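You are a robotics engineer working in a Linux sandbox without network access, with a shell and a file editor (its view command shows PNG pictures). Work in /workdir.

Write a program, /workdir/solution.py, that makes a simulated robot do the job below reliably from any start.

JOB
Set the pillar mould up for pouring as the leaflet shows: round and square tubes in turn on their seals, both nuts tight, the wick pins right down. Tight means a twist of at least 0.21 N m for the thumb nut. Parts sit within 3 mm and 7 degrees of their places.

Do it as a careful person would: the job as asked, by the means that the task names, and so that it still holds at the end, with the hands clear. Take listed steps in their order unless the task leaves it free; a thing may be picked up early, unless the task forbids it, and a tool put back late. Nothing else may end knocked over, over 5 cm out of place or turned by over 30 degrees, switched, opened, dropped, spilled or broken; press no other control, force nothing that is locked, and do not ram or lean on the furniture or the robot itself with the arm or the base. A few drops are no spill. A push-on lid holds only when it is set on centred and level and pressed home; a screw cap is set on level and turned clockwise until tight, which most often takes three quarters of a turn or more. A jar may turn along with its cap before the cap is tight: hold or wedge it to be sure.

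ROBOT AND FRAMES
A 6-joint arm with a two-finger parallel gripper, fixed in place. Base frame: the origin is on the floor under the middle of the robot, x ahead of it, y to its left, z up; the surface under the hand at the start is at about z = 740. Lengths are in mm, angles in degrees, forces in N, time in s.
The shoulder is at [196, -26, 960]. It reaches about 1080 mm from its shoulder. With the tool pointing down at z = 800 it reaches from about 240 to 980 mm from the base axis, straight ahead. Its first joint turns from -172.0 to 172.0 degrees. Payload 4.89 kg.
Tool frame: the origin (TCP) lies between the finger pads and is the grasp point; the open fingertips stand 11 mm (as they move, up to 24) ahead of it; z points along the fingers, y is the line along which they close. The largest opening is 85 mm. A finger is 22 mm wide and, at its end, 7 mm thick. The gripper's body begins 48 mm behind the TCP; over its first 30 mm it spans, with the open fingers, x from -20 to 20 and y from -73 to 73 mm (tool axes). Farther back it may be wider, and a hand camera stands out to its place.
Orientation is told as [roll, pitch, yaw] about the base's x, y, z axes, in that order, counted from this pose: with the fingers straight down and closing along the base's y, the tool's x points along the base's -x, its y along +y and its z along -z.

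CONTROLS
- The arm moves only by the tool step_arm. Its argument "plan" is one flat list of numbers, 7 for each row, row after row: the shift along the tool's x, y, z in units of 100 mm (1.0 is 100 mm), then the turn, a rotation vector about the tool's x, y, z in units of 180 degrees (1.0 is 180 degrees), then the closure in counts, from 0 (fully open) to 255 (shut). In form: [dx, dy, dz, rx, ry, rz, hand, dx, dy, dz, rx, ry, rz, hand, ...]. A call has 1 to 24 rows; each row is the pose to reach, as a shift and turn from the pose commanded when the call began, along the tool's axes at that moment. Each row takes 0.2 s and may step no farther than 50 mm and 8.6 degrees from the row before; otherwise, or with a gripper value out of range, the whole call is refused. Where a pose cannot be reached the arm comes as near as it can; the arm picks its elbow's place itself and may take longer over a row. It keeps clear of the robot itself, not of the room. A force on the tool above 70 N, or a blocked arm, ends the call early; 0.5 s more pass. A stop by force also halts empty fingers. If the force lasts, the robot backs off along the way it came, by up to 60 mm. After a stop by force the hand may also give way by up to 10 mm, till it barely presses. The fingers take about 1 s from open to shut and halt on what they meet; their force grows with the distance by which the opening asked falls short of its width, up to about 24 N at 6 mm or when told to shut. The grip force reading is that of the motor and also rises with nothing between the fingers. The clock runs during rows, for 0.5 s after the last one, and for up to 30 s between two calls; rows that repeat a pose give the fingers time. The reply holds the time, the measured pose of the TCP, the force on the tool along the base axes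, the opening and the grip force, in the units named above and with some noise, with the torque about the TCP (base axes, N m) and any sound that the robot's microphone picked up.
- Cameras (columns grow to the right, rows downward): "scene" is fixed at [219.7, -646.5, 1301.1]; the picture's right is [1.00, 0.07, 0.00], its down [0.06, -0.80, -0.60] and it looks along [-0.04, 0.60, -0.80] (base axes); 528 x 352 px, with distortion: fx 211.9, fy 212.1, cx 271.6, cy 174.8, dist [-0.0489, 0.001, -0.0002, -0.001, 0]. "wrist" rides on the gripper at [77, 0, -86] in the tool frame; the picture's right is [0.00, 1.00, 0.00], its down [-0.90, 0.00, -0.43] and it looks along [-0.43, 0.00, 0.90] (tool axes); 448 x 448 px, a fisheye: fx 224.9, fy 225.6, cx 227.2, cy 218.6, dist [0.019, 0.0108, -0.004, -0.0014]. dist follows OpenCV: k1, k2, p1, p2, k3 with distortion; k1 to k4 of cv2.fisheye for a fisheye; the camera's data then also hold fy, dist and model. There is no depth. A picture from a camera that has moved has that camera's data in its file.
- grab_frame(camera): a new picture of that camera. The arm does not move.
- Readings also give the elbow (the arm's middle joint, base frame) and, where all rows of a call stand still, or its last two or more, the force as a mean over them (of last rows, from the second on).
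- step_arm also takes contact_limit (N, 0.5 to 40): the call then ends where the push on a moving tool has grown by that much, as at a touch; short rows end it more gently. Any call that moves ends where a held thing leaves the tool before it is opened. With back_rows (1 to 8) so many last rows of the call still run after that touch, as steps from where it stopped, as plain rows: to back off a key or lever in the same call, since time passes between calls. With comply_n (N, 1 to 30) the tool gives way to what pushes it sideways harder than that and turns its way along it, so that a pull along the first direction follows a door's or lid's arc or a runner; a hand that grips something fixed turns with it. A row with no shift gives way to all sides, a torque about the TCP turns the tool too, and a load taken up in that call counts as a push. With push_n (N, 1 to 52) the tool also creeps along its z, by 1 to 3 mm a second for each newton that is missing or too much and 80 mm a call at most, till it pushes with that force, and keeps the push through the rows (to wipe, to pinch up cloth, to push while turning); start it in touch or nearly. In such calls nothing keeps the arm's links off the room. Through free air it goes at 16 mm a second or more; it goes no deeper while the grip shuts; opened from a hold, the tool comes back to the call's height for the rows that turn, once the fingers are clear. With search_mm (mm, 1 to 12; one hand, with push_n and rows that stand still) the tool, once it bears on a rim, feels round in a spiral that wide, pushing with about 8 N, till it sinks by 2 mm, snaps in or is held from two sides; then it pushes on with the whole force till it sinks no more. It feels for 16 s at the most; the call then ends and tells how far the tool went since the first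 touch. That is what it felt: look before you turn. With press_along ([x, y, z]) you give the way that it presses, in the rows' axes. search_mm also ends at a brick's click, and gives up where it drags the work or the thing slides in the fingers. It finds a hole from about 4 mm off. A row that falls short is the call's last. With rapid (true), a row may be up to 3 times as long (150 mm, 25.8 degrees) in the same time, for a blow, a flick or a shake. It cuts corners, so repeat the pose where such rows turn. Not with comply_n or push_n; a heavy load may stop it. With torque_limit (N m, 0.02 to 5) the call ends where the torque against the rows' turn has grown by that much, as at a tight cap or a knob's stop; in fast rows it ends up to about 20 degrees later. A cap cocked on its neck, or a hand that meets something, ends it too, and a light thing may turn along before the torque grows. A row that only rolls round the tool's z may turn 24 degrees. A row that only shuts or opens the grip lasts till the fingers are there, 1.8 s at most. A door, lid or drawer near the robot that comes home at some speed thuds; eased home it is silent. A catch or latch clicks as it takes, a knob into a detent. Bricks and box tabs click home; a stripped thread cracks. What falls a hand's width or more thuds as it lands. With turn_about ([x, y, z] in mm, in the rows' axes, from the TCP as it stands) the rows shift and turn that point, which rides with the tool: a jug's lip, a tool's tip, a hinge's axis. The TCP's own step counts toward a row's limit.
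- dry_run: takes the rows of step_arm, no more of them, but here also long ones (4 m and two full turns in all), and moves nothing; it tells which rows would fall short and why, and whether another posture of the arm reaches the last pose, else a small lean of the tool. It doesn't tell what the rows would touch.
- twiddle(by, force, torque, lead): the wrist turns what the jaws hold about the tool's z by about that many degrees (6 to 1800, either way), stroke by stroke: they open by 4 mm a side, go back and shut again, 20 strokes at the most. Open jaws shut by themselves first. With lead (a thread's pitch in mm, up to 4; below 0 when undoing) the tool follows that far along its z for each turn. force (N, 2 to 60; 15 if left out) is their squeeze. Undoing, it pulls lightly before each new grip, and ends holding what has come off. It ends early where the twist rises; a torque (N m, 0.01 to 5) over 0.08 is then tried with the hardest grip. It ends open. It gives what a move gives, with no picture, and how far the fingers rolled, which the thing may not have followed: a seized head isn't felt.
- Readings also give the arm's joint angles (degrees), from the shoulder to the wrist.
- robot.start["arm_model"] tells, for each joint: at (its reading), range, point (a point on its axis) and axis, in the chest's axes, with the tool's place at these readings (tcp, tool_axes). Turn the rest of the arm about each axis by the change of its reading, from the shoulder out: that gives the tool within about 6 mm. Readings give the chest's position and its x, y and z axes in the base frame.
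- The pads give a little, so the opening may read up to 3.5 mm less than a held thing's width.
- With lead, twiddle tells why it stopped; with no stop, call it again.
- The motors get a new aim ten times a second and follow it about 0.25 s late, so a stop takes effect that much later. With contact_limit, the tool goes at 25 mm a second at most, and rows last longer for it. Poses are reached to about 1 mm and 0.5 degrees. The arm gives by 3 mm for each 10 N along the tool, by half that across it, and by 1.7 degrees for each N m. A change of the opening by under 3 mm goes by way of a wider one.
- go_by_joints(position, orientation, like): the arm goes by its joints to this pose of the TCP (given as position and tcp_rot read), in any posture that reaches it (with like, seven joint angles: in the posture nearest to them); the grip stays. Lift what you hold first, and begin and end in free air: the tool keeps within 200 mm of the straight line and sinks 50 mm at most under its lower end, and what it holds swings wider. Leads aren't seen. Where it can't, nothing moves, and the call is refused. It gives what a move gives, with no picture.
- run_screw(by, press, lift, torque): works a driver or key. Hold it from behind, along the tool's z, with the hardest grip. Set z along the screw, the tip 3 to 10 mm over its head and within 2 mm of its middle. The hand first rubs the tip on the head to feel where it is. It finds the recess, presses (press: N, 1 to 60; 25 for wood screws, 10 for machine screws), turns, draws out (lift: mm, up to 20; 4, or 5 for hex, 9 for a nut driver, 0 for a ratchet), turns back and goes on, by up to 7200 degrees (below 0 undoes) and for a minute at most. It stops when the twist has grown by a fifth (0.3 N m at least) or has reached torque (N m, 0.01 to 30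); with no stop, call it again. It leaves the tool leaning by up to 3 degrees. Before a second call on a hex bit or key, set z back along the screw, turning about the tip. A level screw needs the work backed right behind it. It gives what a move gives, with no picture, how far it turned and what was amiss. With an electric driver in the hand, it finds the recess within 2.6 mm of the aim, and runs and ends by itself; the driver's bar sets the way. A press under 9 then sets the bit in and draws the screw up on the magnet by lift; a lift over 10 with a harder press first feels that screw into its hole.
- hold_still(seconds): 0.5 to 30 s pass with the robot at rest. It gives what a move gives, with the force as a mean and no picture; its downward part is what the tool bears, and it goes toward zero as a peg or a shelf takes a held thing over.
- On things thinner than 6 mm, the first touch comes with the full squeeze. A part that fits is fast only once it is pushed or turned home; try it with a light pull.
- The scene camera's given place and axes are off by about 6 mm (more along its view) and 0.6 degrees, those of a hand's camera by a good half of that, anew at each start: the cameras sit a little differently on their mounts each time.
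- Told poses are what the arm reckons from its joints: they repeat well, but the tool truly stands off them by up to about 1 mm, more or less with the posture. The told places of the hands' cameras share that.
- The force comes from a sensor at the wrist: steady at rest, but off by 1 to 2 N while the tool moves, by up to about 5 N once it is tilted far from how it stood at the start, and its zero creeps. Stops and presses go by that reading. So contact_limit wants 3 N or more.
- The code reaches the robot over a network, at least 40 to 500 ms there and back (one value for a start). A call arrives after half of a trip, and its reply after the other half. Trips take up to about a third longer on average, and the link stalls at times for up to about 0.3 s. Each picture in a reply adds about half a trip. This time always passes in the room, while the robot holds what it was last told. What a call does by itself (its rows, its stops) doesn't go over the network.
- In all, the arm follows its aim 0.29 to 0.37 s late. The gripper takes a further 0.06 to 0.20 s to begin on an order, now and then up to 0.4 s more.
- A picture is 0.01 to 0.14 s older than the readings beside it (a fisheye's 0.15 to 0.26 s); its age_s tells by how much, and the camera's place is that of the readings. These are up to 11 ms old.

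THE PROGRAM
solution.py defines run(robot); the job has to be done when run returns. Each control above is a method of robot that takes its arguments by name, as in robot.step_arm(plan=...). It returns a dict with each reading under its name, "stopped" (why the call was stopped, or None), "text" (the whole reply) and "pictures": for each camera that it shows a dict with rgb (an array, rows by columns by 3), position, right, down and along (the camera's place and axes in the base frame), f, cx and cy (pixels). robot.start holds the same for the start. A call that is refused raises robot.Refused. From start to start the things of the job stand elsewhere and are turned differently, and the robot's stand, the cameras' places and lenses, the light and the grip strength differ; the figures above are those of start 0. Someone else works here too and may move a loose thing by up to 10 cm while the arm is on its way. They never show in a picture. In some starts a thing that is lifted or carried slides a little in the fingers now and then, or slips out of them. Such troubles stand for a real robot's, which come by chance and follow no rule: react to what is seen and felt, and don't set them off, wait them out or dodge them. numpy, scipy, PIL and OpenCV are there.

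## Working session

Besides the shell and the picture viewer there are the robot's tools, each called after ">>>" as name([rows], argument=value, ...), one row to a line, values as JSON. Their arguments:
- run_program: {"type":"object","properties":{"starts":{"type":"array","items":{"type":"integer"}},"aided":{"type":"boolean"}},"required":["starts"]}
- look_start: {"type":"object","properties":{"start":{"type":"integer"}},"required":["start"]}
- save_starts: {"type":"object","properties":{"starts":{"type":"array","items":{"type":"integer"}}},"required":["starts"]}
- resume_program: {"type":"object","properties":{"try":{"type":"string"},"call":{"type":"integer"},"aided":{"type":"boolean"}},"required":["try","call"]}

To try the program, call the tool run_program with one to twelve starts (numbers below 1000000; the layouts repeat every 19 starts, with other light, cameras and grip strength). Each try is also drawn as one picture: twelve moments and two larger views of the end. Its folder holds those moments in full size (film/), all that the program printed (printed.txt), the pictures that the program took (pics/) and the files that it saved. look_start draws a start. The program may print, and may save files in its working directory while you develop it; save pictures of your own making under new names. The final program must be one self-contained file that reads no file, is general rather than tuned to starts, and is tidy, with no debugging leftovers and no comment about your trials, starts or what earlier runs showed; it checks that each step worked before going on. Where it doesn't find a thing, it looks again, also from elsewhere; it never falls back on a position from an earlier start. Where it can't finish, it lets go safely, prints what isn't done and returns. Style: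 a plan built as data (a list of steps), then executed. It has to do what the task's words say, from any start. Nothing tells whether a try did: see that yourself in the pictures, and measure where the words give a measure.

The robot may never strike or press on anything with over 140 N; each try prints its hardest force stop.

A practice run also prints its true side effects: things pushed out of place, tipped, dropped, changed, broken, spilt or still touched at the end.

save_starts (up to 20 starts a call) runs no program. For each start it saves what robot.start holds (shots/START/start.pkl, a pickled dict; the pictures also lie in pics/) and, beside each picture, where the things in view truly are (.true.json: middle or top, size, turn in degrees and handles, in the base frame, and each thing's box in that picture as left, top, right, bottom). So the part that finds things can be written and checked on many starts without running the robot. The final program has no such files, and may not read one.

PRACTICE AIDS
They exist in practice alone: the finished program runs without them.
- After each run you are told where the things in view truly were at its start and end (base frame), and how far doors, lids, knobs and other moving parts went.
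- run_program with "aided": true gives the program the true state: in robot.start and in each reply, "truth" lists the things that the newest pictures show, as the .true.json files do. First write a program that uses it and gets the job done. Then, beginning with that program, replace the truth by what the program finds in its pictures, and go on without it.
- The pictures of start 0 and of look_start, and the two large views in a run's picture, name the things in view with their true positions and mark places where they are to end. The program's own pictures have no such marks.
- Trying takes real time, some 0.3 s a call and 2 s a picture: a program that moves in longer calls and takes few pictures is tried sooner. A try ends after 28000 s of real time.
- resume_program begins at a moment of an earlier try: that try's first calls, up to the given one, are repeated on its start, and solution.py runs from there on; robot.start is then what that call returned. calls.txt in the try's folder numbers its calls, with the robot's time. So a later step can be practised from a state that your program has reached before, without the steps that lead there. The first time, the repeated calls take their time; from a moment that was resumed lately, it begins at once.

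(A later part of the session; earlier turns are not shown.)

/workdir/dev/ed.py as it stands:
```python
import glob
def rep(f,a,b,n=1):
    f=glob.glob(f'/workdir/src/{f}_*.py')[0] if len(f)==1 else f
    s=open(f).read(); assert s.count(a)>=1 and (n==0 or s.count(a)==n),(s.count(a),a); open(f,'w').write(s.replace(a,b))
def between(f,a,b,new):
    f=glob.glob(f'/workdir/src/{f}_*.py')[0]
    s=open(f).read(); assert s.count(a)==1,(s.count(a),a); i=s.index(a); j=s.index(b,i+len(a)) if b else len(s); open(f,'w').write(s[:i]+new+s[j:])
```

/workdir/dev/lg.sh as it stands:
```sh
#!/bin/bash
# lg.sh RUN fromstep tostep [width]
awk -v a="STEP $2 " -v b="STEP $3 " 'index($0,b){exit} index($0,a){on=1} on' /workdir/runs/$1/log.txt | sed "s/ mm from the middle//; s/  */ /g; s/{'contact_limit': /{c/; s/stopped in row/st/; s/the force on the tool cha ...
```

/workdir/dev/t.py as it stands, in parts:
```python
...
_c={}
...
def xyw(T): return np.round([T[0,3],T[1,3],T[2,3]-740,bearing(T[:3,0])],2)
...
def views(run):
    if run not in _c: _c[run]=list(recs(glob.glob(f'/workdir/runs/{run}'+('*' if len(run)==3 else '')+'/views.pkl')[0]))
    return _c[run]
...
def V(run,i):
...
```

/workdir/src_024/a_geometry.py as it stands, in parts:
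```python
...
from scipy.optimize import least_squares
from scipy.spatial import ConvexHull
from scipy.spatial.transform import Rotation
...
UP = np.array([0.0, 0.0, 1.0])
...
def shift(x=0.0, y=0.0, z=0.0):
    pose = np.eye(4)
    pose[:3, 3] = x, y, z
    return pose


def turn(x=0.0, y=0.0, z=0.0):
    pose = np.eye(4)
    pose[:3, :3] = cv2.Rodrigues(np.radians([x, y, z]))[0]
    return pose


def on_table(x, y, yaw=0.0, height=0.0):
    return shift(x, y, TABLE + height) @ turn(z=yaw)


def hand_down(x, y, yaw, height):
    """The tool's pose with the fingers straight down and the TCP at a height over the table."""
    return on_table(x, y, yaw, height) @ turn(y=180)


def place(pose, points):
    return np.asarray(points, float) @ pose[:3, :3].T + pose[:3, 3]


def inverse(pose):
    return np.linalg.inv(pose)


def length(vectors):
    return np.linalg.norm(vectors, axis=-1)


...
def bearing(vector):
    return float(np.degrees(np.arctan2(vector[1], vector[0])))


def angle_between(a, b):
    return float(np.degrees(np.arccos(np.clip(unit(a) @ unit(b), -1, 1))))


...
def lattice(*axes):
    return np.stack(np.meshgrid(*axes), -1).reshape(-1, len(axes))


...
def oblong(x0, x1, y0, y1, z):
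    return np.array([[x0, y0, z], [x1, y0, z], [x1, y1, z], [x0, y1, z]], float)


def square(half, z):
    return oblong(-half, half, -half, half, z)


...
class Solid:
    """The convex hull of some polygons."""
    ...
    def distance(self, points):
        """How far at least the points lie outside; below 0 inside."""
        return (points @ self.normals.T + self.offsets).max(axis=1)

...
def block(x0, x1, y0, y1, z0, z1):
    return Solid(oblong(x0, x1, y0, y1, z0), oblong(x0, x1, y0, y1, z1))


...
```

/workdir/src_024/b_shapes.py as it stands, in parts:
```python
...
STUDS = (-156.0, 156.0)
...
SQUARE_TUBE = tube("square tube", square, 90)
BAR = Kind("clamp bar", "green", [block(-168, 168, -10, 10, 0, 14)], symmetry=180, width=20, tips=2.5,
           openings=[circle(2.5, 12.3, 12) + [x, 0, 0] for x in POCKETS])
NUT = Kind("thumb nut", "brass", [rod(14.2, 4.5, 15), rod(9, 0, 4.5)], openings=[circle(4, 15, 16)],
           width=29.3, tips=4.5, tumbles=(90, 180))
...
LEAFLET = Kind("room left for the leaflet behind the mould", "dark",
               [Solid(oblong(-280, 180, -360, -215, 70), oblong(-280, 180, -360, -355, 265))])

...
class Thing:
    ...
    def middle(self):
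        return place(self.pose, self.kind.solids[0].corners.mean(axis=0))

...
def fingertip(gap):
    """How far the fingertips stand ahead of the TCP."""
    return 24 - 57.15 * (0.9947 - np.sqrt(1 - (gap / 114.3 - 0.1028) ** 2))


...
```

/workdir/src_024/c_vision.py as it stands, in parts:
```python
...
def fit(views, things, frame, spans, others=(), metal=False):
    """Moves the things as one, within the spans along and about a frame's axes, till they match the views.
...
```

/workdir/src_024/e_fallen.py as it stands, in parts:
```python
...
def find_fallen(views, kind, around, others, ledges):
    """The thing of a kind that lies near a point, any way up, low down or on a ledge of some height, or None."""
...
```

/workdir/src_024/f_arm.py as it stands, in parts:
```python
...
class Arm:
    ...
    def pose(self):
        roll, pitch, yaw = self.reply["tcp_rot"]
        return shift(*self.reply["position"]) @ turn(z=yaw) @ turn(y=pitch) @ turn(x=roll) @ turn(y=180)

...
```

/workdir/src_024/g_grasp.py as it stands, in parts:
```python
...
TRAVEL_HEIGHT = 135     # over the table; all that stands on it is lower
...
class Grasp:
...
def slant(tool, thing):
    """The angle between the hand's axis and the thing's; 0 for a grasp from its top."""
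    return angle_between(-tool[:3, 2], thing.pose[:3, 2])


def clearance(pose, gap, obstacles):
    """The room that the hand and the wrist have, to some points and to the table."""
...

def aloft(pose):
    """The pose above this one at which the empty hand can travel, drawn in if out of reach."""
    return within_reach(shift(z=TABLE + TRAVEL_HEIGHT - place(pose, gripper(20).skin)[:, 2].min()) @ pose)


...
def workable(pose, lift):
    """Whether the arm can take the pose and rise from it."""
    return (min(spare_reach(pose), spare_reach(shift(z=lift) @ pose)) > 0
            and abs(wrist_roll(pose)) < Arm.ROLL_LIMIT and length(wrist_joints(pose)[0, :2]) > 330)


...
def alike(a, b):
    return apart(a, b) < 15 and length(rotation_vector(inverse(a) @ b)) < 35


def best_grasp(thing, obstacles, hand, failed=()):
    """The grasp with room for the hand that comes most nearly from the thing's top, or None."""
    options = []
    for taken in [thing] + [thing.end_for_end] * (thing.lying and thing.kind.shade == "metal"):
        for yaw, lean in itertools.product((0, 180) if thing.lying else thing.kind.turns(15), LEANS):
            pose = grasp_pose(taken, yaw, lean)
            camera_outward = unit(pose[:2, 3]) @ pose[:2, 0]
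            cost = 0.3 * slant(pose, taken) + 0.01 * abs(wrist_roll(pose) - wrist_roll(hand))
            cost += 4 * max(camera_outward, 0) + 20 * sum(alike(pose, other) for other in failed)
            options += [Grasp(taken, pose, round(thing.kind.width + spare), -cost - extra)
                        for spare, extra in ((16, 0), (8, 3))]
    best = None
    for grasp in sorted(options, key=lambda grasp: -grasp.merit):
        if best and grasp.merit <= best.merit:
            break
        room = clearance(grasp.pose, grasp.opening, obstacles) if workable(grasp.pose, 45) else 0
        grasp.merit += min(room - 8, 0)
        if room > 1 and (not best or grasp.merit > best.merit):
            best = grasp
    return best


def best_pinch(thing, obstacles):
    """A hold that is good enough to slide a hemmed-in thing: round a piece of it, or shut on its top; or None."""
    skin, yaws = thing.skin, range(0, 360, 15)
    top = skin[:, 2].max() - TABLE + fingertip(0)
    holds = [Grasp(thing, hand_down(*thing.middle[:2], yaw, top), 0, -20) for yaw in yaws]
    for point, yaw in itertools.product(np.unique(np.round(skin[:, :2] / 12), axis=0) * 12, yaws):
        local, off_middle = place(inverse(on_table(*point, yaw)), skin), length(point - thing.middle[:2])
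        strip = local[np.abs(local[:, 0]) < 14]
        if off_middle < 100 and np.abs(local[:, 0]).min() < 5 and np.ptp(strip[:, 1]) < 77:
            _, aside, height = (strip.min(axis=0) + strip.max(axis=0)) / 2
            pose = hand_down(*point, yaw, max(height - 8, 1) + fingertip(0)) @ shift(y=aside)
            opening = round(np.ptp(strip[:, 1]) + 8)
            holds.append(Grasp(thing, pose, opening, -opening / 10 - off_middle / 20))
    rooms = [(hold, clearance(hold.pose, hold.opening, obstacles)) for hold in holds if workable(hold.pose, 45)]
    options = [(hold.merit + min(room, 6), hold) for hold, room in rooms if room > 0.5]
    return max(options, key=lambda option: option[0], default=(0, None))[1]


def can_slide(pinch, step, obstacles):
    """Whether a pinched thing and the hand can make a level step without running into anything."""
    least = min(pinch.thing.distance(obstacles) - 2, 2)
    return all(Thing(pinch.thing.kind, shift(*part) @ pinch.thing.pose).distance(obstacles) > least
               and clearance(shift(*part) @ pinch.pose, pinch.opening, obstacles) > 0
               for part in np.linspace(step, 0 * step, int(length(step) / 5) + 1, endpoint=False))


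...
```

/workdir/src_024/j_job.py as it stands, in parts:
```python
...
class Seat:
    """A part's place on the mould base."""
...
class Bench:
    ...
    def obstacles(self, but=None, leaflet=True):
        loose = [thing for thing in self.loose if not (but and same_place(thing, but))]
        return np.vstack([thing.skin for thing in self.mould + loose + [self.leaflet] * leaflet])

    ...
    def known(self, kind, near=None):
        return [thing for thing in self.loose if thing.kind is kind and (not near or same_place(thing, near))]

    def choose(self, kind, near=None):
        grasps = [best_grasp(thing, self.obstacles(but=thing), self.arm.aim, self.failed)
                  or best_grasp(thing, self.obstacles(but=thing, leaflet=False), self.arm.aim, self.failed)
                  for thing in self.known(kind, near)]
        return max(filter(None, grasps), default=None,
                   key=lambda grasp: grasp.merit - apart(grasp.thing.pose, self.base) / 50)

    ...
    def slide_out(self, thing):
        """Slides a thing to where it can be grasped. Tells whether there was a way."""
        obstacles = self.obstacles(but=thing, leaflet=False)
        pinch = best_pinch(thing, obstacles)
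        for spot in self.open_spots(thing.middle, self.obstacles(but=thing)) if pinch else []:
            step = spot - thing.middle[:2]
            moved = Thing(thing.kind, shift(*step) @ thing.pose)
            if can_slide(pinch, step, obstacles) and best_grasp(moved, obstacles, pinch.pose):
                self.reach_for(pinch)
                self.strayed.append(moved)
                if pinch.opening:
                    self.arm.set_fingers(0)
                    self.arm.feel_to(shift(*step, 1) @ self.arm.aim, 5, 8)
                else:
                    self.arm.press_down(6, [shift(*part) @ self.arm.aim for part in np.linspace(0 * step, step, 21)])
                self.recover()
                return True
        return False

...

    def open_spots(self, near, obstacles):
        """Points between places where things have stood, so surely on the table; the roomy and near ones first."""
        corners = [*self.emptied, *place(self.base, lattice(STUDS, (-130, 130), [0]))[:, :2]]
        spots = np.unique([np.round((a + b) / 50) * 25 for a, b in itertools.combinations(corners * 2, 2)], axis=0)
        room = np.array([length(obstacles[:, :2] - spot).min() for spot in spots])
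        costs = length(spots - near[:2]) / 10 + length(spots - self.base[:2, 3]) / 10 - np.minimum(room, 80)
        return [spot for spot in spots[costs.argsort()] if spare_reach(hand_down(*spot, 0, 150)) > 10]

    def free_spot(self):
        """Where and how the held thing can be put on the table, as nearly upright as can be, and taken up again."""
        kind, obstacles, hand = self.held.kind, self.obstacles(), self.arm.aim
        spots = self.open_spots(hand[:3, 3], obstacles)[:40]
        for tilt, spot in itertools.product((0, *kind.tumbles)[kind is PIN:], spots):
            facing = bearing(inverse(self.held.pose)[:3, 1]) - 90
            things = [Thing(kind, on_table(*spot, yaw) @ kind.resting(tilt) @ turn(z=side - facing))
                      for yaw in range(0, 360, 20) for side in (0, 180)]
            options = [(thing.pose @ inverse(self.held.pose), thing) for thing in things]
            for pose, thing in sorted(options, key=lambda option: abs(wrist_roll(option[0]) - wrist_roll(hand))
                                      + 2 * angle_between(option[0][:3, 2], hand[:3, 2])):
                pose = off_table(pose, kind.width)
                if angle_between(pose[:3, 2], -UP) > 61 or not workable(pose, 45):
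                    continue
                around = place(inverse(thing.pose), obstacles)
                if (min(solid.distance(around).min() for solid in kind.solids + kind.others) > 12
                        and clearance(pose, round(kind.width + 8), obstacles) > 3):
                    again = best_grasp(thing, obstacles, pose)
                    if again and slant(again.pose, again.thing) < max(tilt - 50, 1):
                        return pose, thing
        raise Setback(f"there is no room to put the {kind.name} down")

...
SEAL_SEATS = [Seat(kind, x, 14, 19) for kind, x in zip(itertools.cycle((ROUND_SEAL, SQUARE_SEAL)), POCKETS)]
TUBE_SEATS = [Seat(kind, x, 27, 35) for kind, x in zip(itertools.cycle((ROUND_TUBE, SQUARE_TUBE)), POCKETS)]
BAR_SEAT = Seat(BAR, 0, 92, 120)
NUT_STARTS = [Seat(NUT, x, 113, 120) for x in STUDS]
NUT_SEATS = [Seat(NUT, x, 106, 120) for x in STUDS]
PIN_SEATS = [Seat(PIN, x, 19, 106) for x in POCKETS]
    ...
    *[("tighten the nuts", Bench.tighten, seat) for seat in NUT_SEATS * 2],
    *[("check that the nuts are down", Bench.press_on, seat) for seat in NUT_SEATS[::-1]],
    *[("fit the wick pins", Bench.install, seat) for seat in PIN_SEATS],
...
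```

```bash
cd /workdir && python3 - <<'E'
exec(open('dev/ed.py').read())
rep('g','''def aloft(pose):''','''def way_down(pose, gap, obstacles):
    """The least room that the hand has as it comes down to a pose; 0 or less if it can't get there."""
    least = np.inf if workable(pose, 45) else 0
    for lift in range(0, TRAVEL_HEIGHT, 9):
        if least > 0:
            least = min(least, clearance(shift(z=lift) @ pose, gap, obstacles))
    return least


def aloft(pose):''')
rep('g','room = clearance(grasp.pose, grasp.opening, obstacles) if workable(grasp.pose, 45) else 0','room = way_down(grasp.pose, grasp.opening, obstacles)')
rep('g','''            cost += 4 * max(camera_outward, 0) + 20 * sum(alike(pose, other) for other in failed)
            options += [Grasp(taken, pose, round(thing.kind.width + spare), -cost - extra)
                        for spare, extra in ((16, 0), (8, 3))]''','''            failures = sum(alike(pose, other) for other in failed)
            cost += 4 * max(camera_outward, 0) + 20 * failures
            options += [Grasp(taken, pose, round(thing.kind.width + spare), -cost - extra)
                        for spare, extra in ((16, 0), (8, 3)) if failures < 2]''')
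rep('g','''    rooms = [(hold, clearance(hold.pose, hold.opening, obstacles)) for hold in holds if workable(hold.pose, 45)]''','''    rooms = [(hold, way_down(hold.pose, hold.opening, obstacles)) for hold in holds]''')
rep('j','''                if angle_between(pose[:3, 2], -UP) > 61 or not workable(pose, 45):
                    continue
                around = place(inverse(thing.pose), obstacles)
                if (min(solid.distance(around).min() for solid in kind.solids + kind.others) > 12
                        and clearance(pose, round(kind.width + 8), obstacles) > 3):
''','''                if (angle_between(pose[:3, 2], -UP) < 61 and thing.distance(obstacles) > 12
                        and way_down(pose, round(kind.width + 8), obstacles) > 3):
''')
rep('j','''NUT_STARTS = [Seat(NUT, x, 113, 120) for x in STUDS]
NUT_SEATS = [Seat(NUT, x, 106, 120) for x in STUDS]''','''NUT_STARTS = [Seat(NUT, x, 113, 120) for x in STUDS[::-1]]
NUT_SEATS = [Seat(NUT, x, 106, 120) for x in STUDS[::-1]]''')
rep('j','Bench.press_on, seat) for seat in NUT_SEATS[::-1]','Bench.press_on, seat) for seat in NUT_SEATS')
E
cat > dev/nuts.py <<'E'
exec(open('/workdir/dev/t.py').read())
def plan_slide(b,t):
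    obs=b.obstacles(but=t,leaflet=False); p=best_pinch(t,obs)
    if not p: return None
    for spot in b.open_spots(t.middle,b.obstacles(but=t)):
        step=spot-t.middle[:2]; m=Thing(t.kind,shift(*step)@t.pose)
        if can_slide(p,step,obs) and best_grasp(m,obs,p.pose): return p.opening,round(way_down(p.pose,p.opening,obs),1),step.round()
    return p.opening,'no way'
if __name__=='__main__':
  v=V('024_start48',62); b=v.b; t0=time.time(); print(b.choose(NUT),time.time()-t0,plan_slide(b,b.known(NUT)[0]),time.time()-t0)
  seen=set()
  for d in sorted(glob.glob('runs/*/views.pkl'),reverse=True):
    run=d.split('/')[1]; lay=int(run.split('start')[1].split('_')[0])%19
    if lay in seen: continue
    try: ii=[i for i,r in enumerate(views(run)) if r['by']=='approach' and len(r['state']['fitted'])==11 and len(r['state']['fitted'][0])==4]
    except Exception as e: continue
    if not ii: _c.pop(run); continue
    seen.add(lay); b=V(run,ii[0]).b; out=[]
    for t in b.known(NUT):
        g=b.choose(NUT,t); out.append((round(slant(g.pose,t)),g.opening,round(float(way_down(g.pose,g.opening,b.obstacles(but=t))),1)) if g else ('slide',plan_slide(b,t)))
    print(lay,run,out,flush=True); _c.pop(run)
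E
python3 dev/nuts.py
```

```text
Grasp(thing=Thing(kind=Kind(name='thumb nut', shade='brass', solids=[<__main__.Solid object at 0x7f956c45cff0>, <__main__.Solid object at 0x7f956c441400>], others=[], openings=[array([[ 4.  ,  0.  , 15.  ],
       [ 3.7 ,  1.53, 15.  ],
       [ 2.83,  2.83, 15.  ],
       [ 1.53,  3.7 , 15.  ],
       [ 0.  ,  4.  , 15.  ],
       [-1.53,  3.7 , 15.  ],
       [-2.83,  2.83, 15.  ],
       [-3.7 ,  1.53, 15.  ],
       [-4.  ,  0.  , 15.  ],
       [-3.7 , -1.53, 15.  ],
       [-2.83, -2.83, 15.  ],
       [-1.53, -3.7 , 15.  ],
       [-0.  , -4.  , 15.  ],
       [ 1.53, -3.7 , 15.  ],
       [ 2.83, -2.83, 15.  ],
       [ 3.7 , -1.53, 15.  ]])], symmetry=0.0, width=29.3, tips=4.5, tumbles=(90, 180)), pose=array([[   1.  ,    0.  ,    0.  ,  514.46],
       [   0.  ,    1.  ,    0.  , -565.9 ],
       [   0.  ,    0.  ,    1.  ,  740.  ],
       [   0.  ,    0.  ,    0.  ,    1.  ]])), pose=array([[  -0.18,    0.97,    0.19,  512.11],
       [   0.67,    0.26,   -0.69, -557.12],
       [  -0.72,    0.  ,   -0.69,  765.84],
       [   0.  ,    0.  ,    0.  ,    1.  ]]), opening=45, merit=np.float64(-18.555199210396356)) 4.818017959594727 (0, 'no way') 15.859405755996704
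6 024_start63 [(0, 45, 25.7), (0, 45, 15.4)]
13 024_start51 [(0, 45, 11.0), (0, 45, 38.3)]
12 024_start50 [(0, 45, 8.8), (0, 45, 7.9)]
11 024_start49 [(0, 45, 9.4), (0, 45, 10.0)]
10 024_start48 [(0, 45, 2.1), (0, 45, 14.2)]
9 024_start47 [(0, 45, 8.5), (0, 45, 5.3)]
8 024_start46 [(0, 45, 9.0), (0, 45, 15.5)]
7 023_start45 [(0, 45, 24.9), (0, 45, 10.2)]
5 023_start43 [(0, 45, 7.1), (0, 45, 19.8)]
4 023_start42 [(0, 45, 10.2), (0, 45, 14.9)]
3 023_start41 [(0, 45, 14.9), (0, 45, 6.7)]
2 023_start40 [(0, 45, 4.4), (0, 45, 12.2)]
15 021_start15 [(0, 45, 13.6), (0, 45, 8.5)]
14 020_start14 [(0, 45, 9.1), (0, 45, 11.2)]
0 017_start19 [(10, 45, 14.9), (0, 45, 12.5)]
1 011_start1 [(0, 45, 38.3), (0, 45, 17.6)]
```

```bash
cd /workdir && python3 - <<'E'
exec(open('dev/ed.py').read())
rep('g','''def best_pinch(thing, obstacles):
    """A hold that is good enough to slide a hemmed-in thing: round a piece of it, or shut on its top; or None."""''','''def pinches(thing, obstacles):
    """Holds that are good enough to slide a hemmed-in thing, round a piece of it or shut on its top; best first."""''')
rep('g','''    rooms = [(hold, way_down(hold.pose, hold.opening, obstacles)) for hold in holds]
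    options = [(hold.merit + min(room, 6), hold) for hold, room in rooms if room > 0.5]
    return max(options, key=lambda option: option[0], default=(0, None))[1]
''','''    rooms = [(hold, way_down(hold.pose, hold.opening, obstacles)) for hold in holds]
    rooms.sort(key=lambda pair: -pair[0].merit - min(pair[1], 6))
    return [hold for hold, room in rooms if room > 0.5]
''')
rep('j','''        pinch = best_pinch(thing, obstacles)
        for spot in self.open_spots(thing.middle, self.obstacles(but=thing)) if pinch else []:
            step = spot - thing.middle[:2]
            moved = Thing(thing.kind, shift(*step) @ thing.pose)
            if can_slide(pinch, step, obstacles) and best_grasp(moved, obstacles, pinch.pose):
''','''        holds = pinches(thing, obstacles)[:30]
        for spot in self.open_spots(thing.middle, self.obstacles(but=thing)):
            step = spot - thing.middle[:2]
            moved = Thing(thing.kind, shift(*step) @ thing.pose)
            pinch = next((hold for hold in holds if can_slide(hold, step, obstacles)), None)
            if pinch and best_grasp(moved, obstacles, pinch.pose):
''')
E
python3 - <<'E'
exec(open('/workdir/dev/t.py').read())
for run,i,k in (('024_start48',62,NUT),('021_start10',79,BAR)):
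    v=V(run,i); b=v.b; t=b.known(k)[0]; t0=time.time()
    obs=b.obstacles(but=t,leaflet=False); H=pinches(t,obs); print(len(H),[(h.opening,round(bearing(h.pose[:3,0])),round(float(way_down(h.pose,h.opening,obs)))) for h in H[:30]],time.time()-t0)
    for spot in b.open_spots(t.middle,b.obstacles(but=t)):
        step=spot-t.middle[:2]; m=Thing(t.kind,shift(*step)@t.pose)
        p=next((h for h in H[:30] if can_slide(h,step,obs)),None)
        if p and best_grasp(m,obs,p.pose): print(p.opening,step,xyw(inverse(b.base)@m.pose)); break
    print(time.time()-t0)
E
```

```text
2 [(0, -120, 7), (0, 60, 6)] 1.5253760814666748
22.27522087097168
3 [(0, 120, 4), (0, -60, 4), (0, 135, 4)] 3.9014956951141357
0 [ 32.6  -42.45] [  20.64 -104.88 -740.     -0.65]
4.065759897232056
```

```bash
cd /workdir && python3 - <<'E'
exec(open('/workdir/dev/t.py').read())
v=V('024_start48',62); b=v.b; t=b.known(NUT)[0]
obs=b.obstacles(but=t,leaflet=False); H=pinches(t,obs)
for h in H:
    print([max([0]+[r for r in (10,20,30,50,80,120) if can_slide(h,(b.base[:3,:3]@place(turn(z=a),[r,0,0]))[:2],obs)]) for a in range(0,360,10)])
print([round(float(way_down(hand_down(*t.middle[:2],y,15+fingertip(0)),0,obs))) for y in range(0,360,15)])
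S=np.array([(inverse(b.base)@on_table(*s))[:2,3] for s in b.open_spots(t.middle,b.obstacles(but=t))]); print(len(S),S[S[:,0]<-140].round().tolist())
E
```

```text
[0, 0, 0, 0, 0, 0, 0, 0, 10, 10, 120, 120, 50, 30, 30, 20, 20, 20, 20, 20, 10, 10, 20, 30, 10, 10, 10, 10, 10, 10, 10, 10, 10, 0, 0, 0]
[0, 0, 0, 0, 0, 0, 0, 0, 10, 10, 120, 120, 50, 30, 30, 20, 20, 20, 20, 20, 10, 10, 10, 10, 0, 0, 0, 0, 0, 0, 0, 0, 0, 0, 0, 0]
[-8, -8, -8, -1, 7, -6, -15, 0, 0, -6, -6, -7, -9, -9, -9, -6, 6, -6, -15, -18, -14, -6, -6, -2]
96 [[-150.0, 124.0], [-155.0, -126.0], [-154.0, 159.0], [-159.0, 194.0], [-190.0, -130.0], [-172.0, 14.0], [-157.0, 34.0], [-153.0, -1.0]]
```

```bash
cd /workdir && python3 - <<'E'
exec(open('dev/ed.py').read())
between('j','    def open_spots','        room = np.array','''    def open_spots(self, near, obstacles, spacing):
        """Points between places where things have stood, so surely on the table; the roomy and near ones first."""
        corners = [*self.emptied, *place(self.base, lattice((-250, 170), (-130, 130), [0]))[:, :2]]
        spots = lattice(*[np.arange(middle - 500, middle + 500, spacing) for middle in self.base[:2, 3]])
        spots = spots[Delaunay(corners).find_simplex(spots) >= 0]
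''')
rep('a','from scipy.spatial import ConvexHull','from scipy.spatial import ConvexHull, Delaunay')
rep('j','self.open_spots(thing.middle, self.obstacles(but=thing))','self.open_spots(thing.middle, self.obstacles(but=thing), 20)')
rep('j','self.open_spots(hand[:3, 3], obstacles)','self.open_spots(hand[:3, 3], obstacles, 35)')
rep('g','np.linspace(step, 0 * step, int(length(step) / 5) + 1, endpoint=False))','np.linspace(0 * step, step, int(length(step) / 5) + 2)[1:])')
E
python3 - <<'E'
exec(open('/workdir/dev/t.py').read())
for run,i,k in (('024_start48',62,NUT),('021_start10',79,BAR)):
    v=V(run,i); b=v.b; t=b.known(k)[0]; t0=time.time()
    obs=b.obstacles(but=t,leaflet=False); H=pinches(t,obs)
    for spot in b.open_spots(t.middle,b.obstacles(but=t),20):
        step=spot-t.middle[:2]; m=Thing(t.kind,shift(*step)@t.pose)
        p=next((h for h in H[:30] if can_slide(h,step,obs)),None)
        if p and best_grasp(m,obs,p.pose): print(p.opening,step,xyw(inverse(b.base)@m.pose)); break
    print(time.time()-t0)
# chance support of outlines
def chance(vs,t,others):
    return np.mean([fit(vs,[Thing(t.kind,shift(*o)@t.pose)],shift(*t.middle),(.3,.3,0,0,0,0),others,metal=True).quality for o in place(turn(z=bearing(t.pose[:3,1])),square(7,0))])
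for run,i in (('023_start44',37),('023_start44',45),('020_start7',62),('020_start7',38),('021_start14',82),('020_start12',50)):
    vs=[V(run,i+k) for k in range(3)]; b=V(run,i+3).b; t=b.loose[-1]; print(run,i,t.kind.name,round(t.tilt),'%.2f'%chance(vs,t,b.mould+b.loose[:-1]))
vs=[V('023_start44',75+k) for k in range(3)]; b=vs[0].b
t=find_fallen(vs,SQUARE_TUBE,vs[1].hand.pose[:3,3],b.mould+b.loose,{35,92,113}); print(chance(vs,t,b.mould+b.loose))
E
```

```text
0 [-79.79  70.49] [-229.53  128.51 -740.    -37.99]
7.04836630821228
0 [ 31.77 -52.5 ] [  13.79 -112.29 -740.     -0.65]
4.16155481338501
023_start44 37 square tube 90 0.29
023_start44 45 square tube 90 0.22
020_start7 62 round tube 90 0.30
020_start7 38 round tube 90 0.25
021_start14 82 square tube 6 0.22
020_start12 50 square tube 0 0.31
0.3804236614310486
```

```bash
cd /workdir && python3 - <<'E'
exec(open('dev/ed.py').read())
rep('b','''               [Solid(oblong(-280, 180, -360, -215, 70), oblong(-280, 180, -360, -355, 265))])''','''               [block(-280, 180, -360, -215, 0, 70),
                Solid(oblong(-280, 180, -360, -215, 70), oblong(-280, 180, -360, -355, 265))])''')
E
python3 - <<'E'
exec(open('/workdir/dev/t.py').read())
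vs=[V('023_start44',75+k) for k in range(3)]; b=vs[0].b
t=find_fallen(vs,SQUARE_TUBE,vs[1].hand.pose[:3,3],b.mould+b.loose+[b.leaflet],{35,92,113}); print(t and t.middle)
for run in ('024_start63','024_start49','023_start40'):
    out=[]; t0=time.time()
    for i,r in enumerate(views(run)):
        if r['by']=='approach':
            b=V(run,i).b; n=len(b.fitted); k=(SEAL_SEATS+TUBE_SEATS+[BAR_SEAT]+NUT_STARTS+PIN_SEATS)[n].kind; g=b.choose(k)
            out.append(g and (round(slant(g.pose,g.thing)),round(float(g.merit))))
    print(run,out,round(time.time()-t0))
E
python3 dev/build.py && rm -rf src_025 && cp -r src src_025
```

```text
None
024_start63 [(0, 0), (0, 0), (0, 0), (0, 0), (0, 0), (0, 0), (0, 0), (38, -11), (0, 0), (0, 0), (0, 0), (0, 0), (44, -13), (44, -13), (0, 0), (0, 0), (0, 0), (0, 0), (0, 0), (0, 0), (0, 0), (0, 0), (0, 0)] 6
024_start49 [(0, 0), (0, 0), (0, 0), (0, 0), (0, 0), (0, 0), (134, -42), (30, -9), (0, 0), (0, 0), (0, 0), (0, 0), (60, -18), (0, 0), (10, -3), (0, 0), (0, 0), (0, 0), (0, 0), (0, 0), (0, 0), (0, 0), (0, 0)] 6
023_start40 [(0, 0), (0, 0), (0, 0), (0, 0), (0, 0), (0, 0), (0, 0), (0, 0), (38, -11), (0, 0), (20, -6), (0, 0), (0, 0), (0, 0), (0, -3), (0, 0), (0, 0), (0, 0), (0, 0), (0, 0)] 7
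1692 lines
```

>>> run_program(starts=[52,53,54,55,56,57,58,67])

```text
start 52: the program ran to its end; ended at 1017 s after 440 calls; force stops 0; side effects: none; picture: runs/025_start52/film.png
truly, at the start (base frame, mm): mould base middle [477.0, -338.0, 800.0], turned -137.0 degrees; round mould seal middle [492.0, -138.0, 750.0], turned 108.0 degrees; round mould tube middle [557.0, -37.0, 772.0], turned 58.0 degrees; wick pin middle [194.0, -470.0, 799.0], turned -141.0 degrees; square mould seal middle [455.0, -214.0, 750.0], turned 141.0 degrees; square mould tube middle [601.0, -130.0, 772.0], turned 157.0 degrees; wick pin middle [220.0, -505.0, 799.0], turned -141.0 degrees; round mould seal middle [326.0, -335.0, 750.0], turned 147.0 degrees; round mould tube middle [675.0, -176.0, 772.0], turned -119.0 degrees; wick pin middle [251.0, -540.0, 799.0], turned -141.0 degrees; square mould seal middle [201.0, -378.0, 750.0], turned -140.0 degrees; square mould tube middle [821.0, -372.0, 772.0], turned -9.0 degrees; wick pin middle [277.0, -574.0, 799.0], turned -141.0 degrees; round mould seal middle [363.0, -236.0, 750.0], turned 76.0 degrees; round mould tube middle [679.0, -279.0, 772.0], turned 65.0 degrees; wick pin middle [307.0, -608.0, 799.0], turned -141.0 degrees
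truly, at the end (base frame, mm): mould base middle [476.0, -337.0, 800.0], turned -137.0 degrees; round mould seal middle [561.0, -258.0, 764.0], turned 133.0 degrees; round mould tube middle [561.0, -258.0, 799.0], turned 11.0 degrees; wick pin middle [518.0, -298.0, 811.0], turned -122.0 degrees; square mould seal middle [434.0, -377.0, 764.0], turned 133.0 degrees; square mould tube middle [434.0, -377.0, 799.0], turned 133.0 degrees; wick pin middle [434.0, -377.0, 811.0], turned -122.0 degrees; round mould seal middle [477.0, -337.0, 764.0], turned -137.0 degrees; round mould tube middle [476.0, -337.0, 799.0], turned -150.0 degrees; wick pin middle [391.0, -417.0, 811.0], turned 163.0 degrees; square mould seal middle [519.0, -298.0, 764.0], turned -47.0 degrees; square mould tube middle [518.0, -298.0, 799.0], turned -47.0 degrees; wick pin middle [476.0, -338.0, 811.0], turned -122.0 degrees; round mould seal middle [391.0, -417.0, 764.0], turned 133.0 degrees; round mould tube middle [391.0, -416.0, 799.0], turned 63.0 degrees; wick pin middle [561.0, -258.0, 811.0], turned -137.0 degrees
The mould is set up.
sim 1017 real 1593 calls 440 views 83

start 53: the program ran to its end; ended at 1039 s after 480 calls; force stops 0; side effects: none; picture: runs/025_start53/film.png
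truly, at the start (base frame, mm): mould base middle [664.0, -372.0, 800.0], turned -130.0 degrees; round mould seal middle [704.0, -162.0, 750.0], turned -43.0 degrees; round mould tube middle [806.0, -50.0, 772.0], turned 120.0 degrees; wick pin middle [430.0, -608.0, 799.0], turned -133.0 degrees; square mould seal middle [612.0, -197.0, 750.0], turned 62.0 degrees; square mould tube middle [801.0, -194.0, 772.0], turned -132.0 degrees; wick pin middle [460.0, -639.0, 799.0], turned -133.0 degrees; round mould seal middle [570.0, -326.0, 750.0], turned -146.0 degrees; round mould tube middle [859.0, -115.0, 772.0], turned -117.0 degrees; wick pin middle [495.0, -670.0, 799.0], turned -133.0 degrees; square mould seal middle [452.0, -421.0, 750.0], turned 94.0 degrees; square mould tube middle [955.0, -221.0, 772.0], turned -127.0 degrees; wick pin middle [525.0, -701.0, 799.0], turned -133.0 degrees; round mould seal middle [522.0, -261.0, 750.0], turned -11.0 degrees; round mould tube middle [877.0, -240.0, 772.0], turned -139.0 degrees; wick pin middle [559.0, -730.0, 799.0], turned -133.0 degrees
truly, at the end (base frame, mm): mould base middle [664.0, -372.0, 800.0], turned -130.0 degrees; round mould seal middle [739.0, -284.0, 764.0], turned -40.0 degrees; round mould tube middle [739.0, -284.0, 799.0], turned 95.0 degrees; wick pin middle [589.0, -461.0, 811.0], turned 171.0 degrees; square mould seal middle [627.0, -417.0, 764.0], turned 50.0 degrees; square mould tube middle [627.0, -416.0, 799.0], turned -130.0 degrees; wick pin middle [627.0, -417.0, 811.0], turned -131.0 degrees; round mould seal middle [589.0, -461.0, 764.0], turned -130.0 degrees; round mould tube middle [664.0, -372.0, 799.0], turned -142.0 degrees; wick pin middle [739.0, -284.0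, 811.0], turned -142.0 degrees; square mould seal middle [702.0, -328.0, 764.0], turned 140.0 degrees; square mould tube middle [702.0, -327.0, 799.0], turned -130.0 degrees; wick pin middle [665.0, -372.0, 811.0], turned -116.0 degrees; round mould seal middle [664.0, -372.0, 764.0], turned 50.0 degrees; round mould tube middle [590.0, -460.0, 799.0], turned -149.0 degrees; wick pin middle [702.0, -328.0, 811.0], turned -115.0 degrees
fit the seals: the round seal is not between the fingers
fit the wick pins: stopped in row 2: the held thing left the tool; the commanded pose is now the measured one
The mould is set up.
sim 1038 real 1505 calls 480 views 98

start 54: the program ran to its end; ended at 1012 s after 431 calls; force stops 0; side effects: none; picture: runs/025_start54/film.png
truly, at the start (base frame, mm): mould base middle [632.0, -372.0, 800.0], turned -137.0 degrees; round mould seal middle [707.0, -87.0, 750.0], turned 89.0 degrees; round mould tube middle [754.0, 31.0, 772.0], turned 142.0 degrees; wick pin middle [384.0, -580.0, 799.0], turned -134.0 degrees; square mould seal middle [556.0, -179.0, 750.0], turned 107.0 degrees; square mould tube middle [640.0, -214.0, 772.0], turned -143.0 degrees; round mould seal middle [452.0, -290.0, 750.0], turned 84.0 degrees; round mould tube middle [790.0, -130.0, 772.0], turned -68.0 degrees; square mould seal middle [496.0, -357.0, 750.0], turned -70.0 degrees; square mould tube middle [900.0, -217.0, 772.0], turned -162.0 degrees; round mould seal middle [600.0, -289.0, 750.0], turned -137.0 degrees; round mould tube middle [855.0, -290.0, 772.0], turned -118.0 degrees; clamp bar middle [716.0, -452.0, 747.0], turned -149.0 degrees; thumb nut middle [411.0, -378.0, 747.0], turned -17.0 degrees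; thumb nut middle [445.0, -530.0, 747.0], turned -60.0 degrees; pin holder middle [447.0, -643.0, 760.0], turned -44.0 degrees
truly, at the end (base frame, mm): mould base middle [632.0, -372.0, 800.0], turned -137.0 degrees; round mould seal middle [717.0, -293.0, 764.0], turned 133.0 degrees; round mould tube middle [717.0, -292.0, 799.0], turned 110.0 degrees; wick pin middle [590.0, -412.0, 811.0], turned -137.0 degrees; square mould seal middle [675.0, -332.0, 764.0], turned 133.0 degrees; square mould tube middle [590.0, -411.0, 799.0], turned -137.0 degrees; wick pin middle [548.0, -451.0, 811.0], turned 164.0 degrees; round mould seal middle [632.0, -372.0, 764.0], turned 133.0 degrees; round mould tube middle [633.0, -372.0, 799.0], turned -101.0 degrees; wick pin middle [633.0, -372.0, 811.0], turned -136.0 degrees; square mould seal middle [590.0, -411.0, 764.0], turned -47.0 degrees; square mould tube middle [675.0, -332.0, 799.0], turned -137.0 degrees; wick pin middle [675.0, -332.0, 811.0], turned -137.0 degrees; round mould seal middle [548.0, -451.0, 764.0], turned -137.0 degrees; round mould tube middle [548.0, -451.0, 799.0], turned -120.0 degrees; wick pin middle [717.0, -293.0, 811.0], turned -137.0 degrees
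fit the seals: the round seal is not between the fingers
The mould is set up.
sim 1012 real 1444 calls 431 views 86

start 55: the program ran to its end; ended at 1029 s after 432 calls; force stops 0; side effects: none; picture: runs/025_start55/film.png
truly, at the start (base frame, mm): mould base middle [615.0, -518.0, 800.0], turned -137.0 degrees; round mould seal middle [563.0, -284.0, 750.0], turned -5.0 degrees; round mould tube middle [676.0, -222.0, 772.0], turned -145.0 degrees; wick pin middle [311.0, -655.0, 799.0], turned -134.0 degrees; square mould seal middle [602.0, -392.0, 750.0], turned -151.0 degrees; square mould tube middle [689.0, -303.0, 772.0], turned -137.0 degrees; wick pin middle [341.0, -686.0, 799.0], turned -134.0 degrees; round mould seal middle [440.0, -537.0, 750.0], turned -91.0 degrees; round mould tube middle [854.0, -256.0, 772.0], turned 163.0 degrees; wick pin middle [376.0, -718.0, 799.0], turned -134.0 degrees; square mould seal middle [393.0, -463.0, 750.0], turned 146.0 degrees; square mould tube middle [794.0, -332.0, 772.0], turned 133.0 degrees; wick pin middle [405.0, -749.0, 799.0], turned -134.0 degrees; round mould seal middle [466.0, -429.0, 750.0], turned -18.0 degrees; round mould tube middle [876.0, -372.0, 772.0], turned -126.0 degrees; wick pin middle [439.0, -779.0, 799.0], turned -134.0 degrees
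truly, at the end (base frame, mm): mould base middle [615.0, -518.0, 800.0], turned -137.0 degrees; round mould seal middle [700.0, -439.0, 764.0], turned 43.0 degrees; round mould tube middle [614.0, -518.0, 799.0], turned -162.0 degrees; wick pin middle [699.0, -440.0, 811.0], turned -122.0 degrees; square mould seal middle [572.0, -558.0, 764.0], turned -138.0 degrees; square mould tube middle [572.0, -557.0, 799.0], turned -137.0 degrees; wick pin middle [657.0, -479.0, 811.0], turned -123.0 degrees; round mould seal middle [529.0, -597.0, 764.0], turned -48.0 degrees; round mould tube middle [700.0, -439.0, 799.0], turned 145.0 degrees; wick pin middle [572.0, -557.0, 811.0], turned -122.0 degrees; square mould seal middle [657.0, -479.0, 764.0], turned -137.0 degrees; square mould tube middle [657.0, -479.0, 799.0], turned 133.0 degrees; wick pin middle [529.0, -597.0, 811.0], turned 163.0 degrees; round mould seal middle [614.0, -518.0, 764.0], turned 42.0 degrees; round mould tube middle [529.0, -597.0, 799.0], turned -143.0 degrees; wick pin middle [614.0, -518.0, 811.0], turned -123.0 degrees
fit the clamp bar: the hand met something on its way to the clamp bar
The mould is set up.
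sim 1029 real 1469 calls 432 views 85

start 56: the program ran to its end; ended at 937 s after 435 calls; force stops 0; side effects: none; picture: runs/025_start56/film.png
truly, at the start (base frame, mm): mould base middle [688.0, -285.0, 800.0], turned -138.0 degrees; round mould seal middle [663.0, -170.0, 750.0], turned -119.0 degrees; round mould tube middle [763.0, -77.0, 772.0], turned 132.0 degrees; wick pin middle [477.0, -516.0, 799.0], turned -134.0 degrees; square mould seal middle [593.0, -93.0, 750.0], turned -80.0 degrees; square mould tube middle [695.0, -41.0, 772.0], turned -142.0 degrees; wick pin middle [507.0, -547.0, 799.0], turned -134.0 degrees; round mould seal middle [481.0, -234.0, 750.0], turned 108.0 degrees; round mould tube middle [926.0, -52.0, 772.0], turned -99.0 degrees; wick pin middle [542.0, -579.0, 799.0], turned -134.0 degrees; square mould seal middle [514.0, -331.0, 750.0], turned -79.0 degrees; square mould tube middle [966.0, -108.0, 772.0], turned -132.0 degrees; wick pin middle [572.0, -610.0, 799.0], turned -134.0 degrees; round mould seal middle [579.0, -224.0, 750.0], turned -68.0 degrees; round mould tube middle [904.0, -168.0, 772.0], turned 142.0 degrees; wick pin middle [606.0, -640.0, 799.0], turned -134.0 degrees
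truly, at the end (base frame, mm): mould base middle [688.0, -285.0, 800.0], turned -138.0 degrees; round mould seal middle [602.0, -363.0, 764.0], turned 132.0 degrees; round mould tube middle [602.0, -363.0, 799.0], turned 129.0 degrees; wick pin middle [602.0, -362.0, 811.0], turned -33.0 degrees; square mould seal middle [732.0, -247.0, 764.0], turned -138.0 degrees; square mould tube middle [646.0, -325.0, 799.0], turned -138.0 degrees; wick pin middle [645.0, -324.0, 811.0], turned -123.0 degrees; round mould seal middle [775.0, -208.0, 764.0], turned -138.0 degrees; round mould tube middle [775.0, -208.0, 799.0], turned -147.0 degrees; wick pin middle [689.0, -285.0, 811.0], turned -108.0 degrees; square mould seal middle [645.0, -324.0, 764.0], turned -138.0 degrees; square mould tube middle [732.0, -247.0, 799.0], turned 132.0 degrees; wick pin middle [732.0, -246.0, 811.0], turned -108.0 degrees; round mould seal middle [689.0, -285.0, 764.0], turned -138.0 degrees; round mould tube middle [689.0, -286.0, 799.0], turned 124.0 degrees; wick pin middle [775.0, -208.0, 811.0], turned -108.0 degrees
fit the seals: the round seal is not between the fingers
The mould is set up.
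sim 937 real 1340 calls 435 views 86

start 57: the program ran to its end; ended at 946 s after 454 calls; force stops 0; side effects: none; picture: runs/025_start57/film.png
truly, at the start (base frame, mm): mould base middle [482.0, -385.0, 800.0], turned -135.0 degrees; round mould seal middle [600.0, -137.0, 750.0], turned 9.0 degrees; round mould tube middle [653.0, -62.0, 772.0], turned -34.0 degrees; wick pin middle [252.0, -532.0, 799.0], turned -139.0 degrees; square mould seal middle [486.0, -252.0, 750.0], turned -37.0 degrees; square mould tube middle [648.0, -203.0, 772.0], turned -136.0 degrees; wick pin middle [279.0, -566.0, 799.0], turned -139.0 degrees; round mould seal middle [360.0, -340.0, 750.0], turned 20.0 degrees; round mould tube middle [737.0, -151.0, 772.0], turned 92.0 degrees; wick pin middle [311.0, -600.0, 799.0], turned -139.0 degrees; square mould seal middle [286.0, -378.0, 750.0], turned -32.0 degrees; square mould tube middle [802.0, -346.0, 772.0], turned 35.0 degrees; wick pin middle [338.0, -634.0, 799.0], turned -139.0 degrees; round mould seal middle [442.0, -308.0, 750.0], turned -125.0 degrees; round mould tube middle [702.0, -252.0, 772.0], turned -111.0 degrees; wick pin middle [369.0, -667.0, 799.0], turned -139.0 degrees
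truly, at the end (base frame, mm): mould base middle [481.0, -385.0, 800.0], turned -135.0 degrees; round mould seal middle [564.0, -304.0, 764.0], turned -45.0 degrees; round mould tube middle [564.0, -304.0, 799.0], turned -64.0 degrees; wick pin middle [440.0, -426.0, 811.0], turned -120.0 degrees; square mould seal middle [440.0, -426.0, 764.0], turned -135.0 degrees; square mould tube middle [440.0, -426.0, 799.0], turned -135.0 degrees; wick pin middle [398.0, -467.0, 811.0], turned 165.0 degrees; round mould seal middle [482.0, -385.0, 764.0], turned -45.0 degrees; round mould tube middle [482.0, -385.0, 799.0], turned 61.0 degrees; wick pin middle [481.0, -385.0, 811.0], turned -120.0 degrees; square mould seal middle [523.0, -344.0, 764.0], turned -46.0 degrees; square mould tube middle [523.0, -345.0, 799.0], turned 44.0 degrees; wick pin middle [523.0, -345.0, 811.0], turned -135.0 degrees; round mould seal middle [399.0, -466.0, 764.0], turned 135.0 degrees; round mould tube middle [398.0, -467.0, 799.0], turned -133.0 degrees; wick pin middle [564.0, -304.0, 811.0], turned -136.0 degrees
fit the tubes: stopped in row 8: the held thing left the tool; the commanded pose is now the measured one
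The mould is set up.
sim 946 real 1397 calls 454 views 91

start 58: the program ran to its end; ended at 1044 s after 440 calls; force stops 0; side effects: none; picture: runs/025_start58/film.png
truly, at the start (base frame, mm): mould base middle [659.0, -412.0, 800.0], turned -139.0 degrees; round mould seal middle [734.0, -139.0, 750.0], turned -27.0 degrees; round mould tube middle [795.0, -1.0, 772.0], turned 177.0 degrees; wick pin middle [398.0, -591.0, 799.0], turned -134.0 degrees; square mould seal middle [697.0, -226.0, 750.0], turned -8.0 degrees; square mould tube middle [814.0, -191.0, 772.0], turned -136.0 degrees; wick pin middle [427.0, -622.0, 799.0], turned -134.0 degrees; round mould seal middle [612.0, -310.0, 750.0], turned 61.0 degrees; round mould tube middle [884.0, -116.0, 772.0], turned 142.0 degrees; wick pin middle [462.0, -653.0, 799.0], turned -134.0 degrees; square mould seal middle [404.0, -421.0, 750.0], turned -164.0 degrees; square mould tube middle [954.0, -211.0, 772.0], turned -86.0 degrees; wick pin middle [492.0, -685.0, 799.0], turned -134.0 degrees; round mould seal middle [540.0, -268.0, 750.0], turned -116.0 degrees; round mould tube middle [868.0, -270.0, 772.0], turned -130.0 degrees; wick pin middle [525.0, -715.0, 799.0], turned -134.0 degrees
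truly, at the end (base frame, mm): mould base middle [659.0, -412.0, 800.0], turned -139.0 degrees; round mould seal middle [747.0, -336.0, 764.0], turned 40.0 degrees; round mould tube middle [747.0, -336.0, 799.0], turned 143.0 degrees; wick pin middle [702.0, -374.0, 811.0], turned -139.0 degrees; square mould seal middle [615.0, -449.0, 764.0], turned 41.0 degrees; square mould tube middle [616.0, -449.0, 799.0], turned -139.0 degrees; wick pin middle [570.0, -488.0, 811.0], turned 161.0 degrees; round mould seal middle [571.0, -488.0, 764.0], turned 41.0 degrees; round mould tube middle [659.0, -411.0, 799.0], turned 108.0 degrees; wick pin middle [615.0, -450.0, 811.0], turned -139.0 degrees; square mould seal middle [702.0, -374.0, 764.0], turned -139.0 degrees; square mould tube middle [703.0, -374.0, 799.0], turned -49.0 degrees; wick pin middle [658.0, -412.0, 811.0], turned -139.0 degrees; round mould seal middle [659.0, -411.0, 764.0], turned -139.0 degrees; round mould tube middle [571.0, -488.0, 799.0], turned -134.0 degrees; wick pin middle [747.0, -336.0, 811.0], turned -139.0 degrees
The mould is set up.
sim 1044 real 1626 calls 440 views 83

start 67: the program ran to its end; ended at 1098 s after 504 calls; force stops 0; side effects: none; picture: runs/025_start67/film.png
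truly, at the start (base frame, mm): mould base middle [694.0, -456.0, 800.0], turned -142.0 degrees; round mould seal middle [717.0, -257.0, 750.0], turned -143.0 degrees; round mould tube middle [886.0, -165.0, 772.0], turned -65.0 degrees; wick pin middle [441.0, -576.0, 799.0], turned -139.0 degrees; square mould seal middle [641.0, -215.0, 750.0], turned 109.0 degrees; square mould tube middle [825.0, -232.0, 772.0], turned -163.0 degrees; wick pin middle [467.0, -610.0, 799.0], turned -139.0 degrees; round mould seal middle [549.0, -345.0, 750.0], turned -102.0 degrees; round mould tube middle [950.0, -236.0, 772.0], turned 101.0 degrees; wick pin middle [499.0, -644.0, 799.0], turned -139.0 degrees; square mould seal middle [449.0, -402.0, 750.0], turned -56.0 degrees; square mould tube middle [1021.0, -295.0, 772.0], turned 91.0 degrees; wick pin middle [526.0, -678.0, 799.0], turned -139.0 degrees; round mould seal middle [642.0, -364.0, 750.0], turned 67.0 degrees; round mould tube middle [879.0, -286.0, 772.0], turned -20.0 degrees; wick pin middle [557.0, -711.0, 799.0], turned -139.0 degrees
truly, at the end (base frame, mm): mould base middle [694.0, -456.0, 800.0], turned -142.0 degrees; round mould seal middle [785.0, -384.0, 764.0], turned -142.0 degrees; round mould tube middle [603.0, -528.0, 799.0], turned -102.0 degrees; wick pin middle [739.0, -421.0, 811.0], turned -142.0 degrees; square mould seal middle [648.0, -492.0, 764.0], turned 38.0 degrees; square mould tube middle [648.0, -491.0, 799.0], turned -142.0 degrees; wick pin middle [648.0, -492.0, 811.0], turned -142.0 degrees; round mould seal middle [694.0, -456.0, 764.0], turned -142.0 degrees; round mould tube middle [694.0, -456.0, 799.0], turned 80.0 degrees; wick pin middle [602.0, -528.0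, 811.0], turned 143.0 degrees; square mould seal middle [739.0, -420.0, 764.0], turned 38.0 degrees; square mould tube middle [740.0, -420.0, 799.0], turned 128.0 degrees; wick pin middle [694.0, -456.0, 811.0], turned -142.0 degrees; round mould seal middle [602.0, -527.0, 764.0], turned 38.0 degrees; round mould tube middle [786.0, -384.0, 799.0], turned 7.0 degrees; wick pin middle [785.0, -385.0, 811.0], turned -142.0 degrees
fit the seals: the round seal is not between the fingers
fit the tubes: stopped in row 16: the held thing left the tool; the commanded pose is now the measured one
The mould is set up.
sim 1098 real 1566 calls 504 views 103
```

```bash
cd /workdir && for d in runs/02[345]_*; do echo -n "$(basename $d): "; awk '/STEP 17/{on=1} /STEP 21/{on=0} on' $d/log.txt | grep -o "rose to the torque\|slip[a-z]*\|no stop" | sort | uniq -c | tr -s ' \n' ' '; grep pressed $d/log.txt | awk '{printf "%s ", $3}'; echo; done; dev/lg.sh 025_start52 17 21 400 | grep -v "{c7}" | cut -c1-330; grep -c "thud\|crack" runs/02[345]*/log.txt | grep -v ":0"
```

```text
023_start40:  4 rose to the torque 0.1 -0.1 0.6 0.6 0.8 0.7 0.3 
023_start41:  4 rose to the torque -0.4 -0.5 0.2 -0.0 0.1 -0.1 -0.0 
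023_start42:  4 rose to the torque -0.3 -0.4 0.3 0.3 0.1 0.3 0.2 
023_start43:  4 rose to the torque -0.0 -0.0 0.4 0.5 0.6 0.6 0.6 
023_start44: 
023_start45:  4 rose to the torque -0.2 -0.1 0.3 0.6 0.5 0.2 0.6 
024_start46:  4 rose to the torque 0.2 -0.0 0.6 0.9 0.8 0.8 0.8 
024_start47:  4 rose to the torque -0.1 -0.3 0.3 0.4 0.2 0.3 0.1 
024_start48: 
024_start49:  4 rose to the torque 0.4 0.2 1.0 0.9 0.7 1.1 0.8 
024_start50:  4 rose to the torque 0.1 -0.1 0.6 0.6 0.6 0.6 0.6 
024_start51:  4 rose to the torque -0.1 -0.2 0.4 0.4 0.7 0.2 0.3 
024_start63:  4 rose to the torque -0.6 -1.0 -0.0 -0.0 -0.1 -0.0 0.1 
025_start52:  4 rose to the torque -0.9 -0.7 -0.2 -0.1 -0.1 0.2 -0.1 
025_start53:  4 rose to the torque -0.3 -0.4 0.3 0.2 0.3 0.4 0.4 
025_start54:  4 rose to the torque -0.5 -0.4 0.3 -0.2 0.2 0.2 0.2 
025_start55:  4 rose to the torque -0.6 -0.4 -0.0 0.2 0.1 -0.0 0.1 
025_start56:  4 rose to the torque -0.5 -0.5 0.1 0.2 0.4 0.3 0.1 
025_start57:  4 rose to the torque -1.0 -1.0 -0.3 -0.4 -0.3 -0.1 -0.1 
025_start58:  4 rose to the torque -0.4 -0.6 0.1 0.3 0.1 0.3 0.1 
025_start67:  4 rose to the torque 0.1 -0.0 0.7 0.5 0.6 0.7 0.6 
 547.2 STEP 17 tighten the nuts call 296 real 803
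 556.7 #301 {} [590.7, -230.7, 873.1] F [0.8, 0.3, -0.5] T [-0.01, 0.09, 0.02] gap 44.0 j6 55.0 fingers rolled: 336.0 | strokes: 4 | stopped: the twist at the wrist rose to the torque asked for
 584.9 STEP 18 tighten the nuts call 301 real 886
 591.4 #306 {} [362.7, -443.7, 873.6] F [0.5, 0.1, -0.9] T [0.01, 0.08, 0.02] gap 44.0 j6 35.9 fingers rolled: 269.0 | strokes: 4 | stopped: the twist at the wrist rose to the torque asked for
 619.6 STEP 19 tighten the nuts call 306 real 941
 627.2 #311 {} [589.8, -230.1, 875.7] F [0.1, 0.4, -1.0] T [-0.03, 0.01, 0.02] gap 44.4 j6 148.7 fingers rolled: 930.0 | strokes: 6
 700.5 #317 {} [590.4, -229.9, 873.6] F [0.3, 0.6, -0.9] T [-0.07, 0.03, 0.02] gap 44.0 j6 84.1 fingers rolled: 745.0 | strokes: 6
 769.8 #322 {} [590.5, -230.1, 873.9] F [-0.1, -0.6, -0.7] T [0.1, -0.01, 0.03] gap 44.4 j6 -32.4 fingers rolled: 27.0 | strokes: 2 | stopped: the twist at the wrist rose to the torque asked for
 784.2 STEP 20 tighten the nuts call 322 real 1232
 790.0 #327 {} [363.1, -442.5, 873.7] F [0.2, -0.6, -0.8] T [0.09, 0.04, 0.02] gap 44.4 j6 39.4 fingers rolled: 58.0 | strokes: 4 | stopped: the twist at the wrist rose to the torque asked for
runs/025_start53/log.txt:1
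```

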